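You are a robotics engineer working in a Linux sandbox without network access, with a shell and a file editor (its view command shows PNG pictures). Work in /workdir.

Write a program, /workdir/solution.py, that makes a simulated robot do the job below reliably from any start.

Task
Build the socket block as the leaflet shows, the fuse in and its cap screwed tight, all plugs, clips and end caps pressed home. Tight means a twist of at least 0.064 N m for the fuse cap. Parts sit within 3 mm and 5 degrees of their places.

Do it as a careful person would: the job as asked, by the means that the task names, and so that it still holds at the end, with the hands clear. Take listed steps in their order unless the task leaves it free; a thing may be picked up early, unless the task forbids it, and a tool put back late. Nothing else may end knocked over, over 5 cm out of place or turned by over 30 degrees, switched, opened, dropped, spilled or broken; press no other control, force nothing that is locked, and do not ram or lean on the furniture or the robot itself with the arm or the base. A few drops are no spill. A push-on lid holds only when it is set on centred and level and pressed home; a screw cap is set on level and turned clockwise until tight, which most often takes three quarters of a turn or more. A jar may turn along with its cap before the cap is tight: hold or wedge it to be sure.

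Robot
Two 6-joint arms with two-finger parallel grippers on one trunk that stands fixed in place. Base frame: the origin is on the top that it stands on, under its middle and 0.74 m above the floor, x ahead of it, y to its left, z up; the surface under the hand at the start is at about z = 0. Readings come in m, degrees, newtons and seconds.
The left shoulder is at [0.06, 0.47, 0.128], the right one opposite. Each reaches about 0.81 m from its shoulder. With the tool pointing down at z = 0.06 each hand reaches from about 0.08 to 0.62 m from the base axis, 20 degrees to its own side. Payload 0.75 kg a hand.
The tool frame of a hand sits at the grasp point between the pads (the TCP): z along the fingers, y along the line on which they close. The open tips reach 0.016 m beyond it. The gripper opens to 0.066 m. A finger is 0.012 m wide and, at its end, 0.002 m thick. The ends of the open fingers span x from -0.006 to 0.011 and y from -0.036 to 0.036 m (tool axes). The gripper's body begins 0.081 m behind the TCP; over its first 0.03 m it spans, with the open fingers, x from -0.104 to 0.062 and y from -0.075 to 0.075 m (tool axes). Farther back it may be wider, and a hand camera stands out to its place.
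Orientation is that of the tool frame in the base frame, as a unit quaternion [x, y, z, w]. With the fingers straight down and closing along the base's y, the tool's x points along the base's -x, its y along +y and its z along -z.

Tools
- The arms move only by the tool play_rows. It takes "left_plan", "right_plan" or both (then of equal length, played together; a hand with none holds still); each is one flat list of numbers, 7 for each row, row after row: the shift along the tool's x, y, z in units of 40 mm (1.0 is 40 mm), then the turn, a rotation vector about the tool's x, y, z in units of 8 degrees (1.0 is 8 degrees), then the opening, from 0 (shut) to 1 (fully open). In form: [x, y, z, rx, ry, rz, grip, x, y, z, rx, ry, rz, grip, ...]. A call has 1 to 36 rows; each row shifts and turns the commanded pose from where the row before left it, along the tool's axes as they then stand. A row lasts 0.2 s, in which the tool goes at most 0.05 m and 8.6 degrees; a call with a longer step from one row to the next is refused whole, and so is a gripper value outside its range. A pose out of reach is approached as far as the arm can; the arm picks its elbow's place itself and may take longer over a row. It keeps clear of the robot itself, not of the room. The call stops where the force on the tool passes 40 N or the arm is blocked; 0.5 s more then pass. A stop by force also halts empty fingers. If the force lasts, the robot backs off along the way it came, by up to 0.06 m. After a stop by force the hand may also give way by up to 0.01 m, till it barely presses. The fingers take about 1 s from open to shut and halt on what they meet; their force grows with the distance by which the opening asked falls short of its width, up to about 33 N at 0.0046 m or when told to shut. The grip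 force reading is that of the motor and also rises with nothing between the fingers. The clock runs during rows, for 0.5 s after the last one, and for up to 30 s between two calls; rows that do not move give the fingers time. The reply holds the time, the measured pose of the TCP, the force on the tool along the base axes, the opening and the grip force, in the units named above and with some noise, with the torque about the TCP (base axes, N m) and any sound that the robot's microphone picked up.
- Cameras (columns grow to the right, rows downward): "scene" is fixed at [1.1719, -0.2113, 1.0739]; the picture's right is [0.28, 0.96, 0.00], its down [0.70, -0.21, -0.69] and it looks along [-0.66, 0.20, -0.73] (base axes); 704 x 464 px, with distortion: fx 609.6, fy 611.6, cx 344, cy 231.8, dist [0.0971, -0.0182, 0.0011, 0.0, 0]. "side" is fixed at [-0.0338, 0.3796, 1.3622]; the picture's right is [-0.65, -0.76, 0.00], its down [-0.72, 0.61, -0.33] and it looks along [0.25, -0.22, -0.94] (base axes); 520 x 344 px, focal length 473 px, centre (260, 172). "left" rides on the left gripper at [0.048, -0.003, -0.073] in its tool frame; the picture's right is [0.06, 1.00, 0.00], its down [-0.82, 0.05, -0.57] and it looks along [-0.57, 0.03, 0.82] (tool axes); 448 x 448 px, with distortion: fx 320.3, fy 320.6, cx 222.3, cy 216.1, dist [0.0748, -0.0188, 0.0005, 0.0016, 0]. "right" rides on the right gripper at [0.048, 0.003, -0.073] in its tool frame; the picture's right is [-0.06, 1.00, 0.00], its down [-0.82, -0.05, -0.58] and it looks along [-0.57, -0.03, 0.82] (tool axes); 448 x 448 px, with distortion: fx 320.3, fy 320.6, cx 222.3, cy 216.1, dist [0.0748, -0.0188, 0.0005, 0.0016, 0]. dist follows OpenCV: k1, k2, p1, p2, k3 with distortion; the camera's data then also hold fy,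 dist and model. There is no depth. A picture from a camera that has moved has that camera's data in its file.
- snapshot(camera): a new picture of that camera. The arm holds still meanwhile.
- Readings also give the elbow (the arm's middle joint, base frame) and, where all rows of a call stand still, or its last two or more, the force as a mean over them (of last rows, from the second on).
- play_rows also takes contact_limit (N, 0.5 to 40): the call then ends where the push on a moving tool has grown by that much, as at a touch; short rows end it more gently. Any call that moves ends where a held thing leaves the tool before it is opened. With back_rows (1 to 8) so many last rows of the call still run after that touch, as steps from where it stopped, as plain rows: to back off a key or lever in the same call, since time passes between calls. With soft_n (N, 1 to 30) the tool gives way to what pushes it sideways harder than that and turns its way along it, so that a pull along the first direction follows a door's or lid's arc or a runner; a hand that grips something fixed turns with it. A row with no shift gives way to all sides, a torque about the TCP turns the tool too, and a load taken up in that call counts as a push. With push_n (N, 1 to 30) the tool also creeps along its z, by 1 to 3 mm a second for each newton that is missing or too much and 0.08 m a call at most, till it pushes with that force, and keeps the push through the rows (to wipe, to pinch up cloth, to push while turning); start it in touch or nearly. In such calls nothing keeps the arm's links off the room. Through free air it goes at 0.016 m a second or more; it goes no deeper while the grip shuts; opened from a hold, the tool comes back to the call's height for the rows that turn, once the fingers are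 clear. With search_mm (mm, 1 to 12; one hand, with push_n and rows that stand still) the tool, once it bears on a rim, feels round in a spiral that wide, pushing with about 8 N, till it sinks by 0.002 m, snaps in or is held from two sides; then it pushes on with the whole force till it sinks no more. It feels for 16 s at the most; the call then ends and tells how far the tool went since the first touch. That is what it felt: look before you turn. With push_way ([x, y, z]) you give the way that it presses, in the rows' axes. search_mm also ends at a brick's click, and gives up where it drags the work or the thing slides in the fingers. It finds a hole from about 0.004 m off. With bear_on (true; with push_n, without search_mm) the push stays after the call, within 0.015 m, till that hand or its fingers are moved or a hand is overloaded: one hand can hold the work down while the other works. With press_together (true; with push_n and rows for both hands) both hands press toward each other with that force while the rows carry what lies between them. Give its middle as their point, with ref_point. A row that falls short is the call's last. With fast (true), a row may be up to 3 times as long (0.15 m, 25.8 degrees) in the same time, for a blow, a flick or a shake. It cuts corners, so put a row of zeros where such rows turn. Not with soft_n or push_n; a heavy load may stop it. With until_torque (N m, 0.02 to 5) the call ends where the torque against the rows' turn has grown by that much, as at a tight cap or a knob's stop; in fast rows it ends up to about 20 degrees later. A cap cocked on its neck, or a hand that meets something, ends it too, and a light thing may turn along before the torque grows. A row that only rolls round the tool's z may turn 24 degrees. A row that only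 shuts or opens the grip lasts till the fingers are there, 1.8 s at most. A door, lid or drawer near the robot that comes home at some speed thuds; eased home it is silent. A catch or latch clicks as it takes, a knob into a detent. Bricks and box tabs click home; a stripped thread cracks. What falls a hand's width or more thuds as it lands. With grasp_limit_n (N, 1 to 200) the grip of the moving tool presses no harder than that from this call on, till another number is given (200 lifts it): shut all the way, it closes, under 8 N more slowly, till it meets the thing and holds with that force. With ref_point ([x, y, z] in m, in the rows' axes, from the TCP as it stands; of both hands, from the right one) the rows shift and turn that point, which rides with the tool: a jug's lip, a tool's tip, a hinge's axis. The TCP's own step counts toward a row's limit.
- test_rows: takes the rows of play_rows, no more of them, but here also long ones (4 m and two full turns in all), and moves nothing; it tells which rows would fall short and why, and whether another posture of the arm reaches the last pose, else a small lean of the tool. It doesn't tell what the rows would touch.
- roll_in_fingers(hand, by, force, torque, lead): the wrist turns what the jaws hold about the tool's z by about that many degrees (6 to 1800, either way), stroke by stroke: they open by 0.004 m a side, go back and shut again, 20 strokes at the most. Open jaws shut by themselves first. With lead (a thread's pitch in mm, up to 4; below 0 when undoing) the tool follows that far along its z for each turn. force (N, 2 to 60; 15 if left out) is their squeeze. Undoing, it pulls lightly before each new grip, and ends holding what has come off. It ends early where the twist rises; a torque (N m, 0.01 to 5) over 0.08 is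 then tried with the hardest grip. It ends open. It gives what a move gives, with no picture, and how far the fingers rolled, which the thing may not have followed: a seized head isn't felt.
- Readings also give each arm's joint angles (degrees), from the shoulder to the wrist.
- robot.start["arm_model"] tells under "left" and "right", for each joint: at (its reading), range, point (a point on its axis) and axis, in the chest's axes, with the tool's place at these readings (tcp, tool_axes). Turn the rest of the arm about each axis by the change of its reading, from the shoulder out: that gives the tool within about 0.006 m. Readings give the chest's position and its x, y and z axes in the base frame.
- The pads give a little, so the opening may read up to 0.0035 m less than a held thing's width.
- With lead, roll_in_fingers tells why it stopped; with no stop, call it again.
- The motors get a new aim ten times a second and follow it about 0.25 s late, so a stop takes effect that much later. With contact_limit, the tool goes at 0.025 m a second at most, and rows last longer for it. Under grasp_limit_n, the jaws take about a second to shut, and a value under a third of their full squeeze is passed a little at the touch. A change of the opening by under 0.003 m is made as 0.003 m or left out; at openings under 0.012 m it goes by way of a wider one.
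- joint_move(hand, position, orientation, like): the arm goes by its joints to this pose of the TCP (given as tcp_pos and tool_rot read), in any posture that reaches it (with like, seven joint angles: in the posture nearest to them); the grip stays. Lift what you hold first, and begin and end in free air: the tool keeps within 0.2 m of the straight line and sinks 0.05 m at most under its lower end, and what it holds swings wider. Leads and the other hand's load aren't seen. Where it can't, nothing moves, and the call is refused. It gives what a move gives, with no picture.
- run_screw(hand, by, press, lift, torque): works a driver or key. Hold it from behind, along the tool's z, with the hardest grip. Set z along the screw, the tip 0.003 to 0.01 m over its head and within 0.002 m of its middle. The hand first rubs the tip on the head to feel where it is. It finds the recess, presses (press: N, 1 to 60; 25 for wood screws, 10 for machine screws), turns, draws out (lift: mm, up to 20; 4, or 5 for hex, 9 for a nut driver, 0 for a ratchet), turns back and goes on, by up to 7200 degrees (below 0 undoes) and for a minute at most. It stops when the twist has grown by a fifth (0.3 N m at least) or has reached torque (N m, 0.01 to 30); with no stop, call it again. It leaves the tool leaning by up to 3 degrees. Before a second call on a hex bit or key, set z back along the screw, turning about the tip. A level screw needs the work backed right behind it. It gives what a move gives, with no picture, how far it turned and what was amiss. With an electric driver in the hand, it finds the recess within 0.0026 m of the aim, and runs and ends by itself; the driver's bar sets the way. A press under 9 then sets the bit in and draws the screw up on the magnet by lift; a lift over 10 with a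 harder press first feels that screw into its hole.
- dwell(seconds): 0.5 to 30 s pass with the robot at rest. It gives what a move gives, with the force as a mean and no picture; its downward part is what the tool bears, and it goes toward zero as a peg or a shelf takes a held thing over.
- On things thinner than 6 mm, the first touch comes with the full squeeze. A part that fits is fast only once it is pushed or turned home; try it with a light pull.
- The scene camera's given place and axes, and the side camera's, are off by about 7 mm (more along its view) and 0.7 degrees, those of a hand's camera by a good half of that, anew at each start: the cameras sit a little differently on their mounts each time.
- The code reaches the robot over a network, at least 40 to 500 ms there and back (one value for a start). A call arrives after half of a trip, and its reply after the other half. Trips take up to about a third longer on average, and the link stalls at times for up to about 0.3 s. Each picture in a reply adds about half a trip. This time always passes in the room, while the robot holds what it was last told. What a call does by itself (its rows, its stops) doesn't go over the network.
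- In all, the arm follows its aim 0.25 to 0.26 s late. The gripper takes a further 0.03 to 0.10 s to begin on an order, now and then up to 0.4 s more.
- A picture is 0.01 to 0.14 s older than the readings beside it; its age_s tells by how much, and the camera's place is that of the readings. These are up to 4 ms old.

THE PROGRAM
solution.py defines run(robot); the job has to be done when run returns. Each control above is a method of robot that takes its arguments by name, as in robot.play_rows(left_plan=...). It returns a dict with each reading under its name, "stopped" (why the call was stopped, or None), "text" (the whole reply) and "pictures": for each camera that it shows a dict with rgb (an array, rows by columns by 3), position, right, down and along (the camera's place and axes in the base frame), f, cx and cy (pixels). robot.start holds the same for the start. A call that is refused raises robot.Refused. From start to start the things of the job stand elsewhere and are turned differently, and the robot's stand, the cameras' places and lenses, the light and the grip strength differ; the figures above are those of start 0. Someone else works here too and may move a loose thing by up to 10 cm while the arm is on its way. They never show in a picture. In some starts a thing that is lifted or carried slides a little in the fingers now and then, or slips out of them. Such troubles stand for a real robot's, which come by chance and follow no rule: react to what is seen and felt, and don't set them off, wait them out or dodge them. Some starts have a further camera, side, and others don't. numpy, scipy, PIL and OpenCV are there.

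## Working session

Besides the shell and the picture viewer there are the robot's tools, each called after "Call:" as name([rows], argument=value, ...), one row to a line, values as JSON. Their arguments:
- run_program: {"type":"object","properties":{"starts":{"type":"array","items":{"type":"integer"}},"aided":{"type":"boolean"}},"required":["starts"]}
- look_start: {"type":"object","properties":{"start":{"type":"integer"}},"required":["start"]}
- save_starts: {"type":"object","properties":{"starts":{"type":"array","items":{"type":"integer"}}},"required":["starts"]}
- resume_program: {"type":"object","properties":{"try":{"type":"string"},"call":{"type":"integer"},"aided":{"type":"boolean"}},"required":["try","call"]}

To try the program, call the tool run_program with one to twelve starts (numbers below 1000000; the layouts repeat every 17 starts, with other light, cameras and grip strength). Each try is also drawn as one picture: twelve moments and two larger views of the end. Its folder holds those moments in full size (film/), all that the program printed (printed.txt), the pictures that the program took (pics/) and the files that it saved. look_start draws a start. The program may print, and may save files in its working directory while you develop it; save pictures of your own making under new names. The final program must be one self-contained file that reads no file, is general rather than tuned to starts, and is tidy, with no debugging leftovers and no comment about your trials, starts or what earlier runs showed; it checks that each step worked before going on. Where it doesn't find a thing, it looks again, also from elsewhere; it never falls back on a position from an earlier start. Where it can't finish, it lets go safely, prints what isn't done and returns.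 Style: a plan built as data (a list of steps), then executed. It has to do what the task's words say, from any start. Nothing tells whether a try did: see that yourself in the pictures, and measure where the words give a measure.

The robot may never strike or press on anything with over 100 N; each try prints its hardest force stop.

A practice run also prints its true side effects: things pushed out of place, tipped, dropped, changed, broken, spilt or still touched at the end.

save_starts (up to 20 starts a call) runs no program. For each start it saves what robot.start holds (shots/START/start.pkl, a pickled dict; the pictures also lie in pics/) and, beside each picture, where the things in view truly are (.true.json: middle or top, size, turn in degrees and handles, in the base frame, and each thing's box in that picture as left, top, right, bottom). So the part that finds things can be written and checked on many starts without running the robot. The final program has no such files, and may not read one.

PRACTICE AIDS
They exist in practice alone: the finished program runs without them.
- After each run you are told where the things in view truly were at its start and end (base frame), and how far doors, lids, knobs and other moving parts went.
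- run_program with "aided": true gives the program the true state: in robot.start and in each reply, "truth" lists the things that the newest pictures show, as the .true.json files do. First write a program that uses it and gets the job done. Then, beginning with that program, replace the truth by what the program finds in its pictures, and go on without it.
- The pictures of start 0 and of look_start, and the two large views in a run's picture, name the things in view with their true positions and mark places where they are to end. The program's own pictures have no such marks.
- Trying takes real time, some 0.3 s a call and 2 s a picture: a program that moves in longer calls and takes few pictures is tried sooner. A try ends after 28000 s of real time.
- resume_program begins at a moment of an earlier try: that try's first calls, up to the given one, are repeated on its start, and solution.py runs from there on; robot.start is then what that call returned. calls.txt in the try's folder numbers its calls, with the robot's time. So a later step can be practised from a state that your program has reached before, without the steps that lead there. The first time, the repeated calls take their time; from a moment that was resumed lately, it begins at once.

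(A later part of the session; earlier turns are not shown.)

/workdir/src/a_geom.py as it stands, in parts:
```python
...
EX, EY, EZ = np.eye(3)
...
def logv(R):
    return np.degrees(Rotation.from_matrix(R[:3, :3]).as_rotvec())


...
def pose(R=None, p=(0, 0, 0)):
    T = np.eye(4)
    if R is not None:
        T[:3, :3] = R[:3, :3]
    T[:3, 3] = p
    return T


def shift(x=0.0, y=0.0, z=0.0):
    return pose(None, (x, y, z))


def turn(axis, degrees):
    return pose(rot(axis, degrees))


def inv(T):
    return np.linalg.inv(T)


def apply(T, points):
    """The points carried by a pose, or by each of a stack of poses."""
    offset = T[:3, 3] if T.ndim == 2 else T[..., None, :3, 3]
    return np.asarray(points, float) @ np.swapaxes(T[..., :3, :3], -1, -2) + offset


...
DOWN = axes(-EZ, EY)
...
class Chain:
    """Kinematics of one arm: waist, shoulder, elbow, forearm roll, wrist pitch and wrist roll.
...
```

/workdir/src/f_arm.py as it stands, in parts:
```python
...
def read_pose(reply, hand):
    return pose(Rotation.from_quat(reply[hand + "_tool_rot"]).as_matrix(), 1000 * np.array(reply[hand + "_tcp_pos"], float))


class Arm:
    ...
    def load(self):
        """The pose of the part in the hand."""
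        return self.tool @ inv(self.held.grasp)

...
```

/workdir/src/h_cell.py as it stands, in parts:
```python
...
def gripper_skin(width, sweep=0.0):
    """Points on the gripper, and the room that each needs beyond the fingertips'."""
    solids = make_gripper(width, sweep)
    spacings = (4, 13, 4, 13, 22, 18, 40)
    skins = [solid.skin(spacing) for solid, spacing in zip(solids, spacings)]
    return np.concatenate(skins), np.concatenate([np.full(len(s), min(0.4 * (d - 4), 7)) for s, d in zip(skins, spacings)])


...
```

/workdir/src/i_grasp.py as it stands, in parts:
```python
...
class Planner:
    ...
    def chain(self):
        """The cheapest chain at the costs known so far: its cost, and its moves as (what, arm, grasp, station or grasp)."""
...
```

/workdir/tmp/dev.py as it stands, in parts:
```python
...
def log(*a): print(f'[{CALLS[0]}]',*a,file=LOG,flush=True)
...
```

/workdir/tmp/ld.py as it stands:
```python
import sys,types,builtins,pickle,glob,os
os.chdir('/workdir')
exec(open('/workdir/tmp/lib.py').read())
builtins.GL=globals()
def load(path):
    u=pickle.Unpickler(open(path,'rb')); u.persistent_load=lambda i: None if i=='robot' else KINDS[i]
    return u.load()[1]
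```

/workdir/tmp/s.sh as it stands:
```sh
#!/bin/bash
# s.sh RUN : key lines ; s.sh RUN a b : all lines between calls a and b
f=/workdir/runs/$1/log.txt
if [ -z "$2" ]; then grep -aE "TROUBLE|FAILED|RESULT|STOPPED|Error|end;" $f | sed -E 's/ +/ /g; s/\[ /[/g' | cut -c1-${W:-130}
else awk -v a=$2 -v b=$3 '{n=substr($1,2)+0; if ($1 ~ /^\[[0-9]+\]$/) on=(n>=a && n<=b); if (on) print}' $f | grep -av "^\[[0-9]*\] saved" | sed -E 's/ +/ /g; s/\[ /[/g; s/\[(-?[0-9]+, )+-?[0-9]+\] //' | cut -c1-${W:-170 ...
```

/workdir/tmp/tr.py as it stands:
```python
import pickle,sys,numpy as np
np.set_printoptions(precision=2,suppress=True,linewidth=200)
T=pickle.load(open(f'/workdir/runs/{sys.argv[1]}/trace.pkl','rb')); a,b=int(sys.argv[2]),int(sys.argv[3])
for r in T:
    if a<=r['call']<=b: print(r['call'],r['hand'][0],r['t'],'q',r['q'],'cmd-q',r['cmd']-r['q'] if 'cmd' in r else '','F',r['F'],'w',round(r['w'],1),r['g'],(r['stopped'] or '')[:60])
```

```bash
cd /workdir; python3 tmp/tr.py 021_start6 52 57; python3 tmp/tr.py 021_start6 77 78; W=170 tmp/s.sh 021_start6 295 580 | grep -av "hover\|on pad" | cut -c1-130 | awk 'NR<22 || /TROUBLE|RESULT|plan|measure|direct|STOP/ || NR%4==0' | head -70; python3 - <<'E'
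import pickle
s=pickle.load(open('/workdir/shots/0/start.pkl','rb'))
for j in s['arm_model']['left']['joints'] if 'joints' in s['arm_model']['left'] else s['arm_model']['left']: print(j)
E
```

```text
52 l 132.9 q [ -43.12 -108.54  137.23   -2.67   61.86  -60.04] cmd-q [-0.41  1.27  0.39 -0.25 -0.81 -0.39] F [0.1, -2.2, 5.3] w 66.1 0.0 
54 l 134.2 q [ -43.01 -108.53  137.27   -2.77   61.88  -59.88] cmd-q [0. 0. 0. 0. 0. 0.] F [-0.5, -1.2, 4.5] w 66.1 0.1 
55 l 135.1 q [ -43.01 -108.53  137.31   -2.77   61.84  -59.88] cmd-q [0. 0. 0. 0. 0. 0.] F [-1.2, -1.3, 4.7] w 66.1 0.2 
56 l 135.9 q [ -43.01 -108.55  137.35   -2.77   61.83  -59.88] cmd-q [0. 0. 0. 0. 0. 0.] F [-0.3, -0.4, 3.9] w 66.1 0.2 
57 l 136.8 q [ -42.96 -108.59  137.37   -2.77   61.84  -59.83] cmd-q [-0.05  0.75 -0.02 -0.   -0.01 -0.05] F [-0.9, -0.4, 3.1] w 66.1 0.1 
78 l 175.5 q [ -60.3  -112.05  137.83    8.58   64.89   93.7 ] cmd-q [0. 0. 0. 0. 0. 0.] F [4.4, -7.3, 1.8] w 66.1 0.1 
[299] confirm grey outlet [0.24 0.52 -0.96 2.29 -0.81 -0.12] <fill 0.88 edges 0.84/228 q 2.56 lead 73>
[299] plan grey outlet 2.5 [('pick', 'right', 16), ('fit', 'right', 15)]
[301] before grasp grey outlet [0.17 0.56 0.19 -1.56 0.08 0.44] <fill 0.64 edges 0.76/158 q 2.16 lead 0> <cam 0.95/42 ok 0.5>
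[304] at grasp grey outlet [-0.59 -0.28 0.57 0.16 -0.36 0.33] sweep 7.0 width 56.0
[305] closed 40.9 of 41.6 [-2.21 -0.56 0.1 0.13 -0.01 0.32]
[306] STOPPED right stopped in row 4 (right hand): the held thing left the tool; the commanded pose is now the measured one
[307] TROUBLE the grey outlet slipped out of the right hand
[315] wide look grey outlet <fill 0.69 edges 0.67/138 q 2.02 lead 2>
[320] confirm grey outlet [1.56 -0.11 0.11 -7.39 2.52 91.68] <fill 0.86 edges 0.77/202 q 2.40 lead 22>
[320] plan grey outlet 2.7 [('pick', 'right', 19), ('fit', 'right', 15)]
[322] before grasp grey outlet [0.19 0.03 0.15 0.13 1.34 -0.48] <fill 0.63 edges 0.67/161 q 1.98 lead 0> <cam 0.98/40 ok 0.1>
[329] at grasp grey outlet [0.58 -0.06 0.73 0.02 -0.45 0.09] sweep 7.0 width 55.4
[330] closed 41.2 of 41.6 [0.59 -0.06 0.74 0.14 -0.44 0.1 ]
[332] inspect 1 grey outlet [0.78 0.01 -0.36 -0.37 1.59 0.28] share 0.70 of 207 width 41.2 <cam 0.97/27 ok 0.3>
[332] plan grey outlet 1.9 [('fit', 'right', 15)]
[334] inspect 1 grey outlet [0.77 -0.01 -0.61 -0.52 2.74 0.09] share 0.75 of 206 width 41.2 <cam 0.82/311 ok 0.7>
[338] lowered grey outlet [-0.45 0.04 0.47 -0.14 -0.55 0.15]
[342] regrasp <fill 0.48 edges 0.74/213 q 1.96 lead 0> [0.67 0. 0.27 -0. -0.14 -0. ] width 41.2 rail [0.54 0.8 -0.15]
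[350] slide to -169.1 0.0 0.5 [0.78 -0.63 0.27 0.14 -0.15 -0.04] [-4.9, -10.2, 4.1]
[351] slide to -164.1 0.0 1 [0.74 -0.16 0.18 -0.03 -0.12 -0.19] [-4.2, -10.6, 1.7]
[352] slide to -139.3 0 1.0 [0.96 -0.12 0.15 0.19 -0.11 -0.47] [-5.1, -11.8, 2.5]
[355] slide to -64.4 0 1.0 [0.55 0.09 0.32 0.46 -0.13 -0.16] [-6.4, -14.8, 0.8]
[366] measure grey outlet [-0.78 -0.21 -0.35 -0.16 0.06 0.22] <fill 0.14 edges 0.88/229 q 1.90 lead 0> at [-0.4 -2.95 38.31] -90.0
[366] direct 1.2038758 left
[376] closed 40.9 of 41.6 [0.11 2.25 -1.84 0.31 0.26 -0.28]
[380] slide to 30.0 0 1.7 [0.34 2.31 -0.98 0.41 -0.35 -0.03] [4.7, -11.4, 2.4]
[384] slide to 30.0 0 3.0999999999999996 [0.36 6.96 -0.93 1.23 -0.22 -0.02] [3.3, -13.1, 0.5]
[388] slide to 30.0 0 3.0999999999999996 [0.23 6.87 -0.95 0.99 -0.13 -0.03] [2.0, -13.1, 0.8]
[392] slide to 30.0 0 3.0999999999999996 [0.22 6.86 -1.15 0.91 -0.2 -0.03] [2.2, -13.3, 1.4]
[396] slide to 30.0 0 3.0999999999999996 [0.4 4.58 -1.19 1. 0.03 -0.02] [-11.7, 2.1, 0.9]
[400] slide to 30.0 0 3.0999999999999996 [0.4 4.58 -1.29 1. 0.03 -0.18] [1.4, -14.2, 0.4]
[404] slide to 30.0 0 3.0999999999999996 [0.54 4.84 -1.33 1.23 -0.22 -0.02] [1.3, -12.8, 0.4]
[408] slide to 30.0 0 3.8 [0.48 6.66 -1.52 1.48 -0.15 -0.02] [1.6, -13.4, -0.1]
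[412] slide to 30.0 0 3.8 [0.37 6.42 -1.8 1.38 -0.39 -0.03] [-0.2, -13.0, 0.8]
[416] slide to 30.0 0 3.8 [0.49 7.05 -1.7 1.55 -0.23 -0.02] [1.2, -14.6, 0.8]
[420] slide to 30.0 0 3.8 [0.47 6.65 -1.72 1.39 -0.23 -0.02] [0.8, -13.3, 0.8]
[424] slide to 30.0 0 3.8 [0.49 7.88 -2.02 1.56 -0.07 0.06] [0.4, -13.4, 1.4]
[428] slide to 30.0 0 3.8 [0.54 5.49 -2.17 1.41 0.1 -0.01] [-4.4, -8.0, -1.9]
[432] slide to 30.0 0 3.8 [0.61 4.27 -1.68 1.16 0.02 -0.01] [-3.1, -11.2, 0.2]
[436] slide to 30.0 0 3.8 [0.68 6.28 -1.43 1.65 0. -0.01] [-8.1, -2.5, 0.6]
[443] measure grey outlet [0.48 -0.13 0.46 -0.14 -0.1 -0.07] <fill 0.17 edges 0.83/195 q 1.82 lead 0> at [-0.03 37.02 37.07] -90.2
[443] direct 1.2051033 left
[449] at grasp grey outlet [-0.04 0.27 0.14 0.17 -0.13 0.02] sweep 7.0 width 56.0
[453] slide to 30.0 0 1.7 [-0.86 -2.11 -0.85 -0.02 0.24 0.12] [-7.8, 13.1, 0.1]
[457] slide to 30.0 0 3.8 [-1.8 -7.55 -0.72 -0.93 0.19 0.19] [-2.0, 12.8, 2.2]
[461] slide to 30.0 0 3.8 [-1.98 -8.84 -0.79 -1.57 0.38 0.26] [-2.1, 12.0, 1.1]
[465] slide to 30.0 0 3.8 [-2.14 -8.07 -0.64 -1.34 0.13 0.1 ] [-0.2, 10.6, 5.1]
[469] slide to 30.0 0 3.8 [-2.26 -8.86 -0.76 -1.41 0.21 -0.06] [-2.9, 12.7, 3.0]
[473] slide to 30.0 0 3.8 [-2.23 -8.55 -0.75 -1.17 0.28 0.03] [-1.6, 13.3, 2.9]
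[477] slide to 30.0 0 3.8 [-2.32 -9.05 -0.84 -1.01 0.27 -0.05] [-2.7, 11.9, 2.7]
[481] slide to 30.0 0 3.8 [-2.12 -3.3 -0.21 -0.59 0.35 0.19] [-1.6, 15.5, -9.0]
[485] slide to 30.0 0 3.8 [-2.49 -5.67 -0.6 -1.1 0.04 0.1 ] [6.3, 4.7, 0.8]
[489] slide to 30.0 0 3.8 [-1.96 -9.36 -0.66 -1.41 0.21 0.02] [-1.7, 12.7, 3.3]
[493] slide to 30.0 0 3.8 [-1.62 -6.67 -0.82 -1.26 0.05 0.18] [-2.0, 13.6, 5.7]
[497] slide to 30.0 0 3.8 [-2.05 -8.88 -0.94 -1.34 0.12 0.1 ] [0.0, 12.7, 3.2]
[501] slide to 30.0 0 3.8 [-1.63 -7.88 -1.13 -1.26 0.04 0.18] [-0.9, 13.4, 3.5]
[505] slide to 30.0 0 3.8 [-2.34 -7.64 -1.17 -1.24 0.37 -0.06] [-1.9, 11.8, 2.1]
[509] slide to 30.0 0 3.8 [-2.25 -10.4 -0.93 -1.26 0.04 -0.05] [-1.9, 12.3, 5.2]
[513] slide to 30.0 0 3.8 [-2.08 -5.26 -1.11 -1.01 0.12 0.18] [3.0, 7.0, -0.4]
[517] slide to 30.0 0 3.8 [-2.67 -4.84 -1.01 -0.93 0.2 0.1 ] [3.6, 5.7, -0.2]
[521] slide to 30.0 0 3.8 [-2.23 -5.84 -0.75 -1.41 0.22 0.01] [2.8, 4.9, -0.5]
[528] measure grey outlet [0.5 0.05 0.26 0.32 -0.05 0.21] <fill 0.14 edges 0.84/224 q 1.82 lead 0> at [-0.75 23.67 37.32] -89.9 ra
[528] RESULT grey outlet [-0.75 -2.33 -0.68 -1.17 0.09 0.07]
[533] confirm red outlet [-0.06 0.14 0.01 -0.03 -0.02 0.2 ] <fill 0.79 edges 0.87/279 q 2.53 lead 102>
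[533] plan red outlet 2.7 [('pick', 'left', 15), ('fit', 'left', 15)]
[540] closed 40.9 of 41.6 [-0.54 0.73 -0.78 0.01 -0.2 -0.32]
[542] plan red outlet 2.3 [('fit', 'left', 19)]
[551] lowered red outlet [0.23 -0.57 0.19 -0.11 -0.01 0.05]
[566] slide to -143.6 0 1.0 [-2.03 -4.39 5.5 -0.96 -0.76 -0.36] [8.6, -24.9, 2.6]
[570] slide to -60.4 0 3.0999999999999996 [-4.32 -1.21 -5.77 0.8 -0.17 -0.34] [5.9, -28.4, -4.8]
at
range
point
axis
slides
tcp
tool_axes
```

```bash
cd /workdir; export OMP_NUM_THREADS=1; sed -n 118,178p src/a_geom.py; cat > tmp/c1.py <<'E'
exec(open('/workdir/tmp/ld.py').read())
np.set_printoptions(precision=1,suppress=True,linewidth=170)
job=load('runs/021_start6/s0.pkl'); a=job.arms[0]; print(a.chain.limits.T); print(a.limits.T)
Q=[];C=[]
for f in glob.glob('runs/0[12]*/trace.pkl'):
    for r in pickle.load(open(f,'rb')):
        Q.append(r['q']); C.append(r.get('cmd',r['q']))
Q=np.array(Q);C=np.array(C); print(len(Q),np.nanmin(Q,0),np.nanmax(Q,0),np.nanmin(C,0),np.nanmax(C,0))
k=np.argsort(-Q[:,2])[:25]; print(np.c_[Q[k],C[k][:,1:3]])
E
python3 tmp/c1.py; grep -a "reach" runs/021_start6/printed.txt | head -3 | cut -c1-400
```

```text
class Chain:
    """Kinematics of one arm: waist, shoulder, elbow, forearm roll, wrist pitch and wrist roll.

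    Poses are in the base frame; all methods take stacks of poses or of joint angles as well.
    """
    AXES = (2, 1, 1, 0, 1, 0)
    TOOL = np.array([[0, 0, 1], [0, 1, 0], [-1, 0, 0]], float)

    def __init__(self, model, chest):
        used = [0, 1, 3, 4, 5, 6]
        points = apply(chest, 1000 * np.array(model["point"], float)[used])
        tool = chest @ pose(np.array(model["tool_axes"], float).T, 1000 * np.array(model["tcp"], float))
        self.shoulder = points[1]
        self.links = (0, norm(points[2] - points[1]), norm(points[4] - points[2]), 0, 0, norm(tool[:3, 3] - points[4]))
        rest = self.inverse(tool)
        signs = np.sign((self.forward(rest)[2] * (np.array(model["axis"], float)[used] @ chest[:3, :3].T)).sum(1))
        travel = (np.array(model["range"], float) - np.array(model["at"], float)[:, None])[used]
        self.limits = np.sort(rest[:, None] + signs[:, None] * travel, axis=1)

    def forward(self, q):
        """The tool's pose, and the joints' points and axes."""
        R, p = np.eye(3), np.broadcast_to(self.shoulder, q.shape[:-1] + (3,))
        points, directions = [], []
        for j, (axis, length) in enumerate(zip(self.AXES, self.links)):
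            R = R @ spins(axis, q[..., j])
            points.append(p)
            directions.append(R[..., axis])
            p = p + length * R[..., 0]
        T = np.zeros(q.shape[:-1] + (4, 4))
        T[..., :3, :3], T[..., :3, 3], T[..., 3, 3] = R @ self.TOOL, p, 1
        return T, np.stack(points, -2), np.stack(directions, -2)

    def inverse(self, T):
        """Joint angles with the elbow up; NaN where the pose is out of reach."""
        upper, fore = self.links[1:3]
        w = T[..., :3, 3] - self.links[5] * T[..., :3, 2] - self.shoulder
        d = np.linalg.norm(w, axis=-1)
        cosine = (d * d - upper * upper - fore * fore) / (2 * upper * fore)
        bend = np.arccos(np.where(np.abs(cosine) < 1, cosine, np.nan))
        lift = np.arcsin(w[..., 2] / d) + np.arctan2(fore * np.sin(bend), upper + fore * np.cos(bend))
        waist, lift, bend = np.degrees([np.arctan2(w[..., 1], w[..., 0]), lift, bend])
        R = np.swapaxes(spins(2, waist) @ spins(1, bend - lift), -1, -2) @ T[..., :3, :3] @ self.TOOL.T
        wrist = np.degrees([np.arctan2(R[..., 1, 0], -R[..., 2, 0]), np.arccos(np.clip(R[..., 0, 0], -1, 1)),
                            np.arctan2(R[..., 0, 1], R[..., 0, 2])])
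        return np.stack([waist, -lift, bend, *wrist], -1)

    def jacobian(self, q):
        """The tool's step per degree of each joint."""
        T, points, directions = self.forward(q)
        return np.r_[np.radians(np.cross(directions, T[:3, 3] - points)).T, directions.T]

    def loads(self, q):
        """The torque of the arm's own weight on each joint, roughly, in N m."""
        T, points, directions = self.forward(q)
        masses = ((2, 0.8, (points[..., 1, :] + points[..., 2, :]) / 2), (3, 0.7, (points[..., 2, :] + points[..., 4, :]) / 2),
                  (5, 0.9, T[..., :3, 3] - 130 * T[..., :3, 2]))
        out = np.zeros(q.shape)
        for joints, mass, centre in masses:
            lever = (centre[..., None, :] - points[..., :joints, :]) / 1000
            out[..., :joints] += mass * 9.81 * (np.cross(lever, -EZ) * directions[..., :joints, :]).sum(-1)
        return out
[[-175.  -182.8   -9.2 -175.  -105.  -175. ]
 [ 175.    -8.8  166.8  175.   126.   175. ]]
[[ -74.2 -176.8   14.  -169.    14.  -169. ]
 [  74.2  -14.8  160.8  169.   120.   169. ]]
7219 [ -76.6 -123.4    5.1  -62.6   29.7 -163.8] [ 76.7 -17.9 141.7 132.4 120.1 166.7] [ -80.4 -123.5    6.1  -63.    29.1 -162. ] [ 83.9 -18.3 141.8 132.7 121.3 166.6]
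[[  48.4  -95.6  141.7    2.5   43.1  -47.   -94.6  141.8]
 [  48.4  -95.7  141.7    2.5   43.2  -47.3  -94.6  141.8]
 [ -48.4  -99.8  141.4   46.2   40.9  -80.1  -99.2  141. ]
 [ -48.6 -100.3  141.2   46.5   41.3  -81.5 -101.1  140.1]
 [ -48.8 -100.4  141.    46.5   41.5  -81.4 -101.1  140.1]
 [ -52.5 -103.6  140.3   43.    47.   -79.3 -103.1  140. ]
 [ -51.6 -104.6  140.1   42.8   46.5  -77.9 -105.3  139.1]
 [  48.5  -99.1  139.4    2.1   49.4  -47.7  -98.   139.8]
 [ -45.1 -108.6  137.8   -3.1   61.2  118.2 -107.8  137.7]
 [ -60.3 -112.1  137.8    8.6   64.9   93.7 -112.1  137.8]
 [ -45.1 -108.6  137.8   -3.    61.2  118.1 -108.6  137.8]
 [ -45.2 -108.5  137.7   -2.9   61.2  118.  -108.5  137.7]
 [ -45.1 -108.6  137.7   -3.    61.2  118.1 -108.6  137.7]
 [ -45.  -108.9  137.5   -2.9   61.7  118.1 -108.2  137.6]
 [ -58.9 -111.5  137.4    8.1   65.    94.7 -111.5  137.4]
 [ -61.8 -108.1  137.4    2.2   59.2  -10.5 -107.   137.6]
 [ -43.  -108.6  137.4   -2.8   61.8  -59.8 -107.8  137.3]
 [ -43.  -108.6  137.3   -2.8   61.8  -59.9 -108.6  137.3]
 [ -43.  -108.5  137.3   -2.8   61.8  -59.9 -108.5  137.3]
 [ -43.  -108.5  137.3   -2.8   61.9  -59.9 -108.5  137.3]
 [ -58.  -110.5  137.3   37.9   56.8  -76.3 -111.1  137.1]
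 [ -43.1 -108.5  137.2   -2.7   61.9  -60.  -107.3  137.6]
 [ -49.6  -93.7  136.    -4.    48.1  -54.8  -93.3  136.2]
 [ -49.5  -93.9  136.    -4.    48.3  -54.8  -93.3  136.2]
 [  48.3 -105.1  135.7    2.7   58.9  -48.  -104.   135.7]]
```

```bash
cd /workdir; cat tmp/build.py; cat > tmp/x_r.py <<'E'
@guarded
def run(robot):
    s=robot.start
    chain=Chain(s['arm_model']['left'],pose(np.array(s['chest axes'],float).T,1000*np.array(s['chest position'],float)))
    T0=read_pose(s,'left'); first=True
    for lean in (-45,-30,-15,0,15,30):
      for yaw in (0,90,-90,170):
        out=[]
        for z in (16,40,73,110,160):
            W=shift(*chain.shoulder[:2])@turn(EZ,-45)
            poses=[W@shift(r,0,z)@turn(EY,lean)@pose(DOWN)@turn(EZ,yaw) for r in range(260,59,-6)]
            mid=W@shift(280,0,150)@pose(DOWN)@turn(EZ,yaw/2)
            rows=[];last=T0
            for T in [mid]+poses:
                l=inv(last)@T; rows+=[*l[:3,3]/40,*logv(l)/8,1.0]; last=T
            r=robot.test_rows(left_plan=[float(v) for v in rows])
            key=[k for k in r if 'short' in k]
            if key and first: log(r['text'][:1500]); first=False
            out.append(str(r[key[0]])[:60] if key else 'ok')
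        log(lean,yaw,out)
E
python3 tmp/build.py dev.py x_r.py
```

```text
import sys,glob
s=''.join(open(f).read() for f in sorted(glob.glob('/workdir/src/*.py')))
for n in sys.argv[1:]: s+='\n\n'+open('/workdir/tmp/'+n).read()
open('/workdir/solution.py','w').write(s); compile(s,'solution.py','exec')
```

Call:
run_program(starts=[6])

```text
start 6: the program ran to its end; ended at 22 s after 120 calls; force stops 0; side effects: none; picture: runs/022_start6/film.png
truly, at the start (base frame, m): switch module middle [0.47, 0.045, 0.033], turned -90.0 degrees; white outlet module middle [0.506, 0.401, 0.03], turned 8.0 degrees; grey outlet module middle [0.497, -0.039, 0.03], turned -173.0 degrees; red outlet module middle [0.47, 0.125, 0.03], turned -90.0 degrees; charger module middle [0.483, -0.149, 0.03], turned -45.0 degrees; data module middle [0.439, 0.213, 0.03], turned -173.0 degrees; fuse middle [0.375, -0.29, 0.028], turned -90.0 degrees; end cap middle [0.178, 0.35, 0.009], turned 19.0 degrees; end cap middle [0.476, 0.327, 0.019], turned -167.0 degrees; fuse cap middle [0.489, -0.217, 0.02], turned -50.0 degrees; cord clip middle [0.215, -0.281, 0.019], turned 77.0 degrees; cord clip middle [0.305, -0.362, 0.011], turned -91.0 degrees; outlet tester middle [0.297, 0.466, 0.026], turned -177.0 degrees; plug timer middle [0.433, 0.523, 0.026], turned -119.0 degrees; phone charger middle [0.383, 0.439, 0.025], turned 176.0 degrees; memory stick middle [0.24, -0.215, 0.042], turned 0.0 degrees
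truly, at the end (base frame, m): switch module middle [0.47, 0.045, 0.033], turned -90.0 degrees; white outlet module middle [0.506, 0.401, 0.03], turned 8.0 degrees; grey outlet module middle [0.497, -0.039, 0.03], turned -173.0 degrees; red outlet module middle [0.47, 0.125, 0.03], turned -90.0 degrees; charger module middle [0.483, -0.149, 0.03], turned -45.0 degrees; data module middle [0.439, 0.213, 0.03], turned -173.0 degrees; fuse middle [0.375, -0.29, 0.028], turned -90.0 degrees; end cap middle [0.178, 0.35, 0.009], turned 19.0 degrees; end cap middle [0.476, 0.327, 0.019], turned -167.0 degrees; fuse cap middle [0.489, -0.217, 0.02], turned -50.0 degrees; cord clip middle [0.215, -0.281, 0.019], turned 77.0 degrees; cord clip middle [0.305, -0.362, 0.011], turned -91.0 degrees; outlet tester middle [0.297, 0.466, 0.026], turned -177.0 degrees; plug timer middle [0.433, 0.523, 0.026], turned -119.0 degrees; phone charger middle [0.383, 0.439, 0.025], turned 176.0 degrees; memory stick middle [0.24, -0.215, 0.042], turned 0.0 degrees
```

```bash
cd /workdir; cut -c1-330 runs/022_start6/log.txt
```

```text
[1] left hand would fall short: row 10, 11, 12, 13, 14, 15, 16, 17, 18, 19, 20, 21, 22, 23, 24, 25, 26, 27, 28, 29, 30, 31, 32, 33, 34, 35 (row 10: the arm would meet the robot's body; short by 0.006 m and 0.0 degrees; no clear posture reaches the last pose from here)
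[5] -45 0 ['row 10, 11, 12, 13, 14, 15, 16, 17, 18, 19, 20, 21, 22, 23, ', 'row 10, 11, 12, 13, 14, 15, 16, 17, 18, 19, 20, 21, 22, 23, ', 'row 18, 19, 20, 21, 22, 23, 24, 25, 26, 27, 28, 29, 30, 31, ', 'row 23, 24, 25, 26, 27, 28, 29, 30, 31, 32, 33, 34, 35 (row ', 'row 26, 27, 28, 29, 30, 31, 32, 33, 34, 35 (row 26: the arm ']
[10] -45 90 ['row 2, 3, 4, 5, 6, 7, 8, 9, 10, 11, 12, 13, 14, 15, 16, 17, ', 'row 2, 3, 4, 5, 6, 7, 8, 9, 10, 11, 12, 13, 14, 15, 16, 17, ', 'row 8, 9, 10, 11, 12, 13, 14, 15, 16, 17, 18, 19, 20, 21, 22', 'row 19, 20, 21, 22, 23, 24, 25, 26, 27, 28, 29, 30, 31, 32, ', 'row 26, 27, 28, 29, 30, 31, 32, 33, 34, 35 (row 26: the arm 
[15] -45 -90 ['row 2, 3, 4, 5, 6, 7, 8, 9, 10, 11, 12, 13, 14, 15, 16, 17, ', 'row 2, 3, 4, 5, 6, 7, 8, 9, 10, 11, 12, 13, 14, 15, 16, 17, ', 'row 8, 9, 10, 11, 12, 13, 14, 15, 16, 17, 18, 19, 20, 21, 22', 'row 19, 20, 21, 22, 23, 24, 25, 26, 27, 28, 29, 30, 31, 32, ', 'row 26, 27, 28, 29, 30, 31, 32, 33, 34, 35 (row 26: the arm
[20] -45 170 ['row 2, 3, 4, 5, 6, 7, 8, 9, 10, 11, 12, 13, 14, 15, 16, 17, ', 'row 2, 3, 4, 5, 6, 7, 8, 9, 10, 11, 12, 13, 14, 15, 16, 17, ', 'row 2, 3, 4, 5, 6, 7, 8, 9, 10, 11, 12, 13, 14, 15, 16, 17, ', 'row 9, 10, 11, 12, 13, 14, 15, 16, 17, 18, 19, 20, 21, 22, 2', 'row 19, 20, 21, 22, 23, 24, 25, 26, 27, 28, 29, 30, 31, 32,
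[25] -30 0 ['row 11, 12, 13, 14, 15, 16, 17, 18, 19, 20, 21, 22, 23, 24, ', 'row 11, 12, 13, 14, 15, 16, 17, 18, 19, 20, 21, 22, 23, 24, ', 'row 21, 22, 23, 24, 25, 26, 27, 28, 29, 30, 31, 32, 33, 34, ', 'row 29, 30, 31, 32, 33, 34, 35 (row 29: the arm would meet t', "row 35 (row 35: the arm would meet the robot's body; short b"
[30] -30 90 ['row 8, 9, 10, 11, 12, 13, 14, 15, 16, 17, 18, 19, 20, 21, 22', 'row 9, 10, 11, 12, 13, 14, 15, 16, 17, 18, 19, 20, 21, 22, 2', 'row 15, 16, 17, 18, 19, 20, 21, 22, 23, 24, 25, 26, 27, 28, ', 'row 23, 24, 25, 26, 27, 28, 29, 30, 31, 32, 33, 34, 35 (row ', "row 35 (row 35: the arm would meet the robot's body; short b
[35] -30 -90 ['row 8, 9, 10, 11, 12, 13, 14, 15, 16, 17, 18, 19, 20, 21, 22', 'row 9, 10, 11, 12, 13, 14, 15, 16, 17, 18, 19, 20, 21, 22, 2', 'row 15, 16, 17, 18, 19, 20, 21, 22, 23, 24, 25, 26, 27, 28, ', 'row 23, 24, 25, 26, 27, 28, 29, 30, 31, 32, 33, 34, 35 (row ', "row 35 (row 35: the arm would meet the robot's body; short 
[40] -30 170 ['row 2, 3, 4, 5, 6, 7, 8, 9, 10, 11, 12, 13, 14, 15, 16, 17, ', 'row 2, 3, 4, 5, 6, 7, 8, 9, 10, 11, 12, 13, 14, 15, 16, 17, ', 'row 11, 12, 13, 14, 15, 16, 17, 18, 19, 20, 21, 22, 23, 24, ', 'row 18, 19, 20, 21, 22, 23, 24, 25, 26, 27, 28, 29, 30, 31, ', "row 35 (row 35: the arm would meet the robot's body; short 
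[45] -15 0 ['row 14, 15, 16, 17, 18, 19, 20, 21, 22, 23, 24, 25, 26, 27, ', 'row 22, 23, 24, 25, 26, 27, 28, 29, 30, 31, 32, 33, 34, 35 (', 'row 25, 26, 27, 28, 29, 30, 31, 32, 33, 34, 35 (row 25: the ', "row 35 (row 35: the arm would meet the robot's body; short b", 'ok']
[50] -15 90 ['row 11, 12, 13, 14, 15, 16, 17, 18, 19, 20, 21, 22, 23, 24, ', 'row 15, 16, 17, 18, 19, 20, 21, 22, 23, 24, 25, 26, 27, 28, ', 'row 18, 19, 20, 21, 22, 23, 24, 25, 26, 27, 28, 29, 30, 31, ', 'row 28, 29, 30, 31, 32, 33, 34, 35 (row 28: the arm would me', 'ok']
[55] -15 -90 ['row 11, 12, 13, 14, 15, 16, 17, 18, 19, 20, 21, 22, 23, 24, ', 'row 15, 16, 17, 18, 19, 20, 21, 22, 23, 24, 25, 26, 27, 28, ', 'row 18, 19, 20, 21, 22, 23, 24, 25, 26, 27, 28, 29, 30, 31, ', 'row 28, 29, 30, 31, 32, 33, 34, 35 (row 28: the arm would me', 'ok']
[60] -15 170 ['row 6, 7, 8, 9, 10, 11, 12, 13, 14, 15, 16, 17, 18, 19, 20, ', 'row 15, 16, 17, 18, 19, 20, 21, 22, 23, 24, 25, 26, 27, 28, ', 'row 20, 21, 22, 23, 24, 25, 26, 27, 28, 29, 30, 31, 32, 33, ', 'row 25, 26, 27, 28, 29, 30, 31, 32, 33, 34, 35 (row 25: the ', 'ok']
[65] 0 0 ['row 24, 25, 26, 27, 28, 29, 30, 31, 32, 33, 34, 35 (row 24: ', 'row 25, 26, 27, 28, 29, 30, 31, 32, 33, 34, 35 (row 25: the ', 'row 26, 27, 28, 29, 30, 31, 32, 33, 34, 35 (row 26: the arm ', "row 35 (row 35: the arm would meet the robot's body; short b", 'ok']
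[70] 0 90 ['row 17, 18, 19, 20, 21, 22, 23, 24, 25, 26, 27, 28, 29, 30, ', 'row 17, 18, 19, 20, 21, 22, 23, 24, 25, 26, 27, 28, 29, 30, ', 'row 19, 20, 21, 22, 23, 24, 25, 26, 27, 28, 29, 30, 31, 32, ', 'row 30, 31, 32, 33, 34, 35 (row 30: the arm would meet the r', 'ok']
[75] 0 -90 ['row 17, 18, 19, 20, 21, 22, 23, 24, 25, 26, 27, 28, 29, 30, ', 'row 17, 18, 19, 20, 21, 22, 23, 24, 25, 26, 27, 28, 29, 30, ', 'row 20, 21, 22, 23, 24, 25, 26, 27, 28, 29, 30, 31, 32, 33, ', 'row 29, 30, 31, 32, 33, 34, 35 (row 29: the arm would meet t', 'ok']
[80] 0 170 ['row 19, 20, 21, 22, 23, 24, 25, 26, 27, 28, 29, 30, 31, 32, ', 'row 23, 24, 25, 26, 27, 28, 29, 30, 31, 32, 33, 34, 35 (row ', 'row 25, 26, 27, 28, 29, 30, 31, 32, 33, 34, 35 (row 25: the ', "row 35 (row 35: the arm would meet the robot's body; short b", 'ok']
[85] 15 0 ['row 26, 27, 28, 29, 30, 31, 32, 33, 34, 35 (row 26: the arm ', 'row 26, 27, 28, 29, 30, 31, 32, 33, 34, 35 (row 26: the arm ', 'row 25, 26, 27, 28, 29, 30, 31, 32, 33, 34, 35 (row 25: the ', "row 34, 35 (row 34: the arm would meet the robot's body; sho", 'ok']
[90] 15 90 ['row 19, 20, 21, 22, 23, 24, 25, 26, 27, 28, 29, 30, 31, 32, ', 'row 19, 20, 21, 22, 23, 24, 25, 26, 27, 28, 29, 30, 31, 32, ', 'row 20, 21, 22, 23, 24, 25, 26, 27, 28, 29, 30, 31, 32, 33, ', 'row 29, 30, 31, 32, 33, 34, 35 (row 29: the arm would meet t', 'ok']
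[95] 15 -90 ['row 19, 20, 21, 22, 23, 24, 25, 26, 27, 28, 29, 30, 31, 32, ', 'row 19, 20, 21, 22, 23, 24, 25, 26, 27, 28, 29, 30, 31, 32, ', 'row 20, 21, 22, 23, 24, 25, 26, 27, 28, 29, 30, 31, 32, 33, ', 'row 29, 30, 31, 32, 33, 34, 35 (row 29: the arm would meet t', 'ok']
[100] 15 170 ['row 25, 26, 27, 28, 29, 30, 31, 32, 33, 34, 35 (row 25: the ', 'row 25, 26, 27, 28, 29, 30, 31, 32, 33, 34, 35 (row 25: the ', 'row 26, 27, 28, 29, 30, 31, 32, 33, 34, 35 (row 26: the arm ', "row 34, 35 (row 34: the arm would meet the robot's body; sho", 'ok']
[105] 30 0 ['row 27, 28, 29, 30, 31, 32, 33, 34, 35 (row 27: the arm woul', 'row 25, 26, 27, 28, 29, 30, 31, 32, 33, 34, 35 (row 25: the ', 'row 25, 26, 27, 28, 29, 30, 31, 32, 33, 34, 35 (row 25: the ', "row 34, 35 (row 34: the arm would meet the robot's body; sho", 'ok']
[110] 30 90 ['row 21, 22, 23, 24, 25, 26, 27, 28, 29, 30, 31, 32, 33, 34, ', 'row 21, 22, 23, 24, 25, 26, 27, 28, 29, 30, 31, 32, 33, 34, ', 'row 20, 21, 22, 23, 24, 25, 26, 27, 28, 29, 30, 31, 32, 33, ', 'row 30, 31, 32, 33, 34, 35 (row 30: the arm would meet the r', 'ok']
[115] 30 -90 ['row 21, 22, 23, 24, 25, 26, 27, 28, 29, 30, 31, 32, 33, 34, ', 'row 21, 22, 23, 24, 25, 26, 27, 28, 29, 30, 31, 32, 33, 34, ', 'row 20, 21, 22, 23, 24, 25, 26, 27, 28, 29, 30, 31, 32, 33, ', 'row 31, 32, 33, 34, 35 (row 31: the arm would meet the robot', 'ok']
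[120] 30 170 ['row 26, 27, 28, 29, 30, 31, 32, 33, 34, 35 (row 26: the arm ', 'row 26, 27, 28, 29, 30, 31, 32, 33, 34, 35 (row 26: the arm ', 'row 25, 26, 27, 28, 29, 30, 31, 32, 33, 34, 35 (row 25: the ', "row 33, 34, 35 (row 33: the arm would meet the robot's body;", 'ok']
[120] end; robot time 0 cpu 1
```

```bash
cd /workdir; export OMP_NUM_THREADS=1; cat > tmp/c1.py <<'E'
exec(open('/workdir/tmp/ld.py').read())
import re,ast
D=[]
for l in open('runs/022_start6/log.txt'):
    m=re.match(r'\[\d+\] (-?\d+) (-?\d+) (\[.*\])',l)
    if m:
        for z,t in zip((16,40,73,110,160),ast.literal_eval(m[3])):
            if t!='ok':
                row=int(re.match(r'row (\d+)',t)[1])
                if row>2: D.append((int(m[1]),int(m[2]),z,260-6*(row-2)+3))
pts=gripper_skin(66.0)[0]
for R,top in ((70,175),(85,185),(90,190),(95,195),(100,200),(110,190)):
    c=[]
    for lean,yaw,z,r in D:
        P=apply(shift(r,0,z)@turn(EY,lean)@pose(DOWN)@turn(EZ,yaw),pts)
        rr=np.hypot(P[:,0],P[:,1])
        c.append(min(np.maximum(rr-R,P[:,2]-top).min(),np.maximum(rr-121,P[:,2]-22).min()))
    c=np.array(c); print(R,top,np.percentile(c,[0,10,50,90,100]).round(),[(D[k],round(c[k])) for k in np.argsort(-c)[:7]])
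E
python3 tmp/c1.py
```

```text
70 175 [-43. -34. -11.  21.  47.] [((30, 90, 73, 155), 47), ((30, -90, 73, 155), 47), ((15, -90, 73, 155), 34), ((15, 90, 73, 155), 34), ((-15, 170, 16, 239), 31), ((30, 0, 73, 125), 30), ((-15, -90, 16, 209), 24)]
85 185 [-57. -46. -20.  14.  32.] [((30, 90, 73, 155), 32), ((30, -90, 73, 155), 32), ((30, -90, 40, 149), 21), ((30, 90, 40, 149), 21), ((15, -90, 73, 155), 19), ((15, 90, 73, 155), 19), ((-15, -90, 16, 209), 17)]
90 190 [-62. -51. -25.  11.  27.] [((30, 90, 73, 155), 27), ((30, -90, 73, 155), 27), ((30, -90, 40, 149), 21), ((30, 90, 40, 149), 21), ((15, -90, 73, 155), 14), ((15, 90, 73, 155), 14), ((-15, -90, 16, 209), 12)]
95 195 [-67. -56. -30.   6.  22.] [((30, 90, 73, 155), 22), ((30, -90, 73, 155), 22), ((30, -90, 40, 149), 16), ((30, 90, 40, 149), 16), ((15, -90, 40, 161), 11), ((15, 90, 40, 161), 11), ((15, 90, 73, 155), 9)]
100 200 [-72. -61. -35.   1.  17.] [((30, 90, 73, 155), 17), ((30, -90, 73, 155), 17), ((30, -90, 40, 149), 11), ((30, 90, 40, 149), 11), ((15, -90, 40, 161), 10), ((15, 90, 40, 161), 10), ((15, 90, 73, 155), 4)]
110 190 [-72. -63. -41.  -5.   7.] [((30, 90, 73, 155), 7), ((30, -90, 73, 155), 7), ((30, -90, 40, 149), 1), ((30, 90, 40, 149), 1), ((15, -90, 40, 161), 0), ((15, -90, 16, 161), 0), ((15, 90, 40, 161), 0)]
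```

```bash
cd /workdir; ls runs/021_start10/v06[0-7]* | tr '\n' ' '; W=170 tmp/s.sh 021_start10 586 650 | cut -c1-150;  W=170 tmp/s.sh 021_start0 760 870 | grep -a fuse | cut -c1-150 | head
```

```text
runs/021_start10/v0649_5_confirm.jpg runs/021_start10/v0649_6_confirm.jpg runs/021_start10/v0649_7_confirm.jpg runs/021_start10/v0652_8_before.jpg runs/021_start10/v0657_0_measure.jpg runs/021_start10/v0657_9_measure.jpg runs/021_start10/v0661_1_confirm.jpg runs/021_start10/v0661_2_confirm.jpg runs/021_start10/v0665_3_measure.jpg runs/021_start10/v0665_4_measure.jpg runs/021_start10/v0669_5_confirm.jpg runs/021_start10/v0669_6_confirm.jpg runs/021_start10/v0673_7_measure.jpg runs/021_start10/v0673_8_measure.jpg runs/021_start10/v0677_0_confirm.jpg runs/021_start10/v0677_9_confirm.jpg [586] measure end cap [-0.06 0.21 0.26 0.51 0.14 -0.64] <fill 0.74 edges 0.96/73 q 2.66 lead 0> at [0.02 -160.21 34.8 ] 89.7 rail [-0.31 0.98 -0.17]
[586] RESULT end cap True [0.01 0.54 0.9 -0.48 0.09 -0.15]
[586] === step 8 fuse t 1028.7 18:57:21
[591] measure switch module [0. 0.33 0.32 -0.05 -0.04 0.04] <fill 0.52 edges 0.81/282 q 2.13 lead 0> at [0.21 126.47 37.82] -90.0 rail [-0.12 0.82 -0.
[596] confirm fuse [0.17 0.14 -1.28 1.38 -3.31 -0.18] <fill -0.47 edges 0.79/24 q 1.12 lead 100>
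[647] confirm fuse [12.06 48.99 31.69 11.53 -36.57 168.71] <fill 0.79 edges 0.34/83 q 1.47 lead 100>
[649] confirm fuse [6.92 77.37 19.47 -58.07 -49.56 125.16] <fill 0.85 edges 0.65/45 q 2.16 lead 100>
[649] plan fuse 3.3 [('pick', 'left', 43), ('fit', 'left', 0)]
[766] === step 8 fuse t 1146.9 18:58:56
[776] confirm fuse [0.05 0.31 -1.45 2.32 -2.53 -0.22] <fill -0.47 edges 0.82/24 q 1.17 lead 100>
[827] confirm fuse [0.39 0.1 1.19 0.56 0.05 -0.04] <fill -0.21 edges 0.88/42 q 1.55 lead 100>
[829] confirm fuse [0.2 -0.22 0.47 0.63 0.23 -0.04] <fill -0.22 edges 0.84/69 q 1.47 lead 100>
[831] confirm fuse [12.26 83.9 31.12 -2.65 -56.07 156.87] <fill 0.90 edges 0.41/85 q 1.73 lead 100>
[831] plan fuse 6.0 [('pick', 'left', 51), ('fit', 'left', 0)]
[834] before grasp fuse [-0.05 -0.01 0.03 -0.01 -0. 0.02] <fill -0.99 edges 0.36/20 q -0.28 lead 0> <cam 0.87/293 ok 1.0>
[834] TROUBLE the fuse is no longer where it was
[843] confirm fuse [-6.46 40.16 -15.67 -24.26 24.78 20.61] <fill 0.34 edges 0.83/16 q 2.00 lead 100>
[843] plan fuse inf []
```

```bash
cd /workdir; ls runs/021_start10/pics | wc -l; ls runs/021_start10/pics | sed -n '1,6p;200,206p'; for r in 0 7 10; do grep -a "confirm fuse \[" runs/021_start$r/log.txt | cut -c1-7 | tr '\n' ' '; echo; ls runs/021_start$r/*confirm.jpg | sed 's/.*\/v//; s/_.*//' | uniq | tr '\n' ' '; echo; done; cat tmp/lib.py | head -40
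```

```text
606
000_left.json
000_left.png
000_right.json
000_right.png
000_scene.json
000_scene.png
2025_right.png
2027_right.json
2027_right.png
2029_right.json
2029_right.png
2031_right.json
2031_right.png
[776] c [827] c [829] c [831] c [843] c [852] c [861] c 
0052 0060 0119 0208 0230 0302 0371 0396 0492 0662 0687 0731 0776 0831 0843 0852 0861 0875 0907 0958 1009 1054 1096 1453 1881 1908 1935 1954 2219 
[542] c [544] c [595] c [597] c [605] c [616] c [618] c [620] c [628] c [630] c [632] c 
0051 0086 0152 0174 0236 0283 0303 0390 0429 0458 0499 0544 0597 0605 0620 0632 0642 0660 0679 0734 0756 0771 0826 0883 0902 0959 
[596] c [647] c [649] c [661] c [669] c [677] c 
0051 0087 0109 0120 0185 0206 0271 0351 0372 0414 0427 0475 0495 0539 0596 0649 0661 0669 0677 0688 0709 0744 0795 0851 0874 0932 0992 1488 1961 
import glob,pickle,json,time,sys,os
for f in sorted(glob.glob('/workdir/src/*.py')): exec(compile(open(f).read(),f,'exec'))
np.set_printoptions(precision=2,suppress=True,linewidth=170)
def draw(view,traces,scale=2,gamma=0.8,crop=None):
    im=(255*(np.clip(view.image,0,255)/255)**gamma).astype(np.uint8)[:,:,::-1]
    im=cv2.resize(im,None,fx=scale,fy=scale,interpolation=cv2.INTER_CUBIC)
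    for t in traces:
        for p,o,s in zip(t.pixels,t.offset,t.strength):
            c=(0,255,0) if s>0 and abs(o)<0.8 else (0,255,255) if s>0 and abs(o)<2 else (0,0,255)
            q=(p+0.5)*scale-0.5
            cv2.circle(im,(int(round(q[0]*8)),int(round(q[1]*8))),8 if scale>=2 else 5,c,-1,cv2.LINE_AA,3)
    if crop is not None:
        c,r=crop; im=cv2.getRectSubPix(im,(int(2*r*scale),int(2*r*scale)),(float(c[0]*scale),float(c[1]*scale)))
    return im
def mont(ims,nc,name='tmp/a.png',labels=None):
    ims=[np.ascontiguousarray(i) for i in ims]
    if labels is not None:
        for i,s in zip(ims,labels): cv2.putText(i,str(s),(4,16),0,0.5,(255,0,255),2)
    while len(ims)%nc: ims.append(ims[0]*0)
    cv2.imwrite('/workdir/'+name,np.vstack([np.hstack(ims[i:i+nc]) for i in range(0,len(ims),nc)]))
class Counted:
    """makes Shape.count repeatable for finite differences"""
    def __init__(s,build): s.build=build; s.counts=None
    def __call__(s,P,fresh=False):
        orig=Shape.count
        if fresh or s.counts is None:
            s.counts=[]
            def c(self,l): n=orig(self,l); s.counts.append(n); return n
        else:
            it=iter(s.counts)
            def c(self,l): return next(it)
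        Shape.count=c
        try: return s.build(P)
        finally: Shape.count=orig
def bundle(build,P,sig,terms,spans=(5,3,2),blockers=lambda v:(),verbose=True):
    """build(P)->{name:shape}; terms: (view,camnode,shape name,body node). Optimises P and the nodes."""
    B=Counted(build); names=[k for k in P if sig.get(k,sig['*'])>0]; P0=dict(P); P=dict(P)
    nodes=list({id(n):n for t in terms for n in (t[1],t[3]) if n.info is not None}.values())
    m=len(names); slot={id(n):np.arange(m+6*i,m+6*i+6) for i,n in enumerate(nodes)}; N=m+6*len(nodes)
    byview={}
```

```bash
cd /workdir; cat > tmp/c1.py <<'E'
import cv2,numpy as np,glob
fs=sorted(glob.glob('runs/021_start0/v0776*'))+sorted(glob.glob('runs/021_start10/v0596*'))+sorted(glob.glob('runs/021_start7/v0544*'))
ims=[]
for f in fs[:8]:
    im=cv2.imread(f); g=(im[...,1]>200)&(im[...,0]<90)&(im[...,2]<90); y,x=np.nonzero(g)
    c=(np.median(x),np.median(y)) if len(x) else (336,200)
    ims.append(cv2.resize(cv2.getRectSubPix(im,(130,130),c),None,fx=3,fy=3,interpolation=cv2.INTER_CUBIC))
while len(ims)%4: ims.append(ims[0]*0)
cv2.imwrite('tmp/a.png',np.vstack([np.hstack(ims[i:i+4]) for i in range(0,len(ims),4)]))
E
python3 tmp/c1.py
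```

```text
(no output)
```

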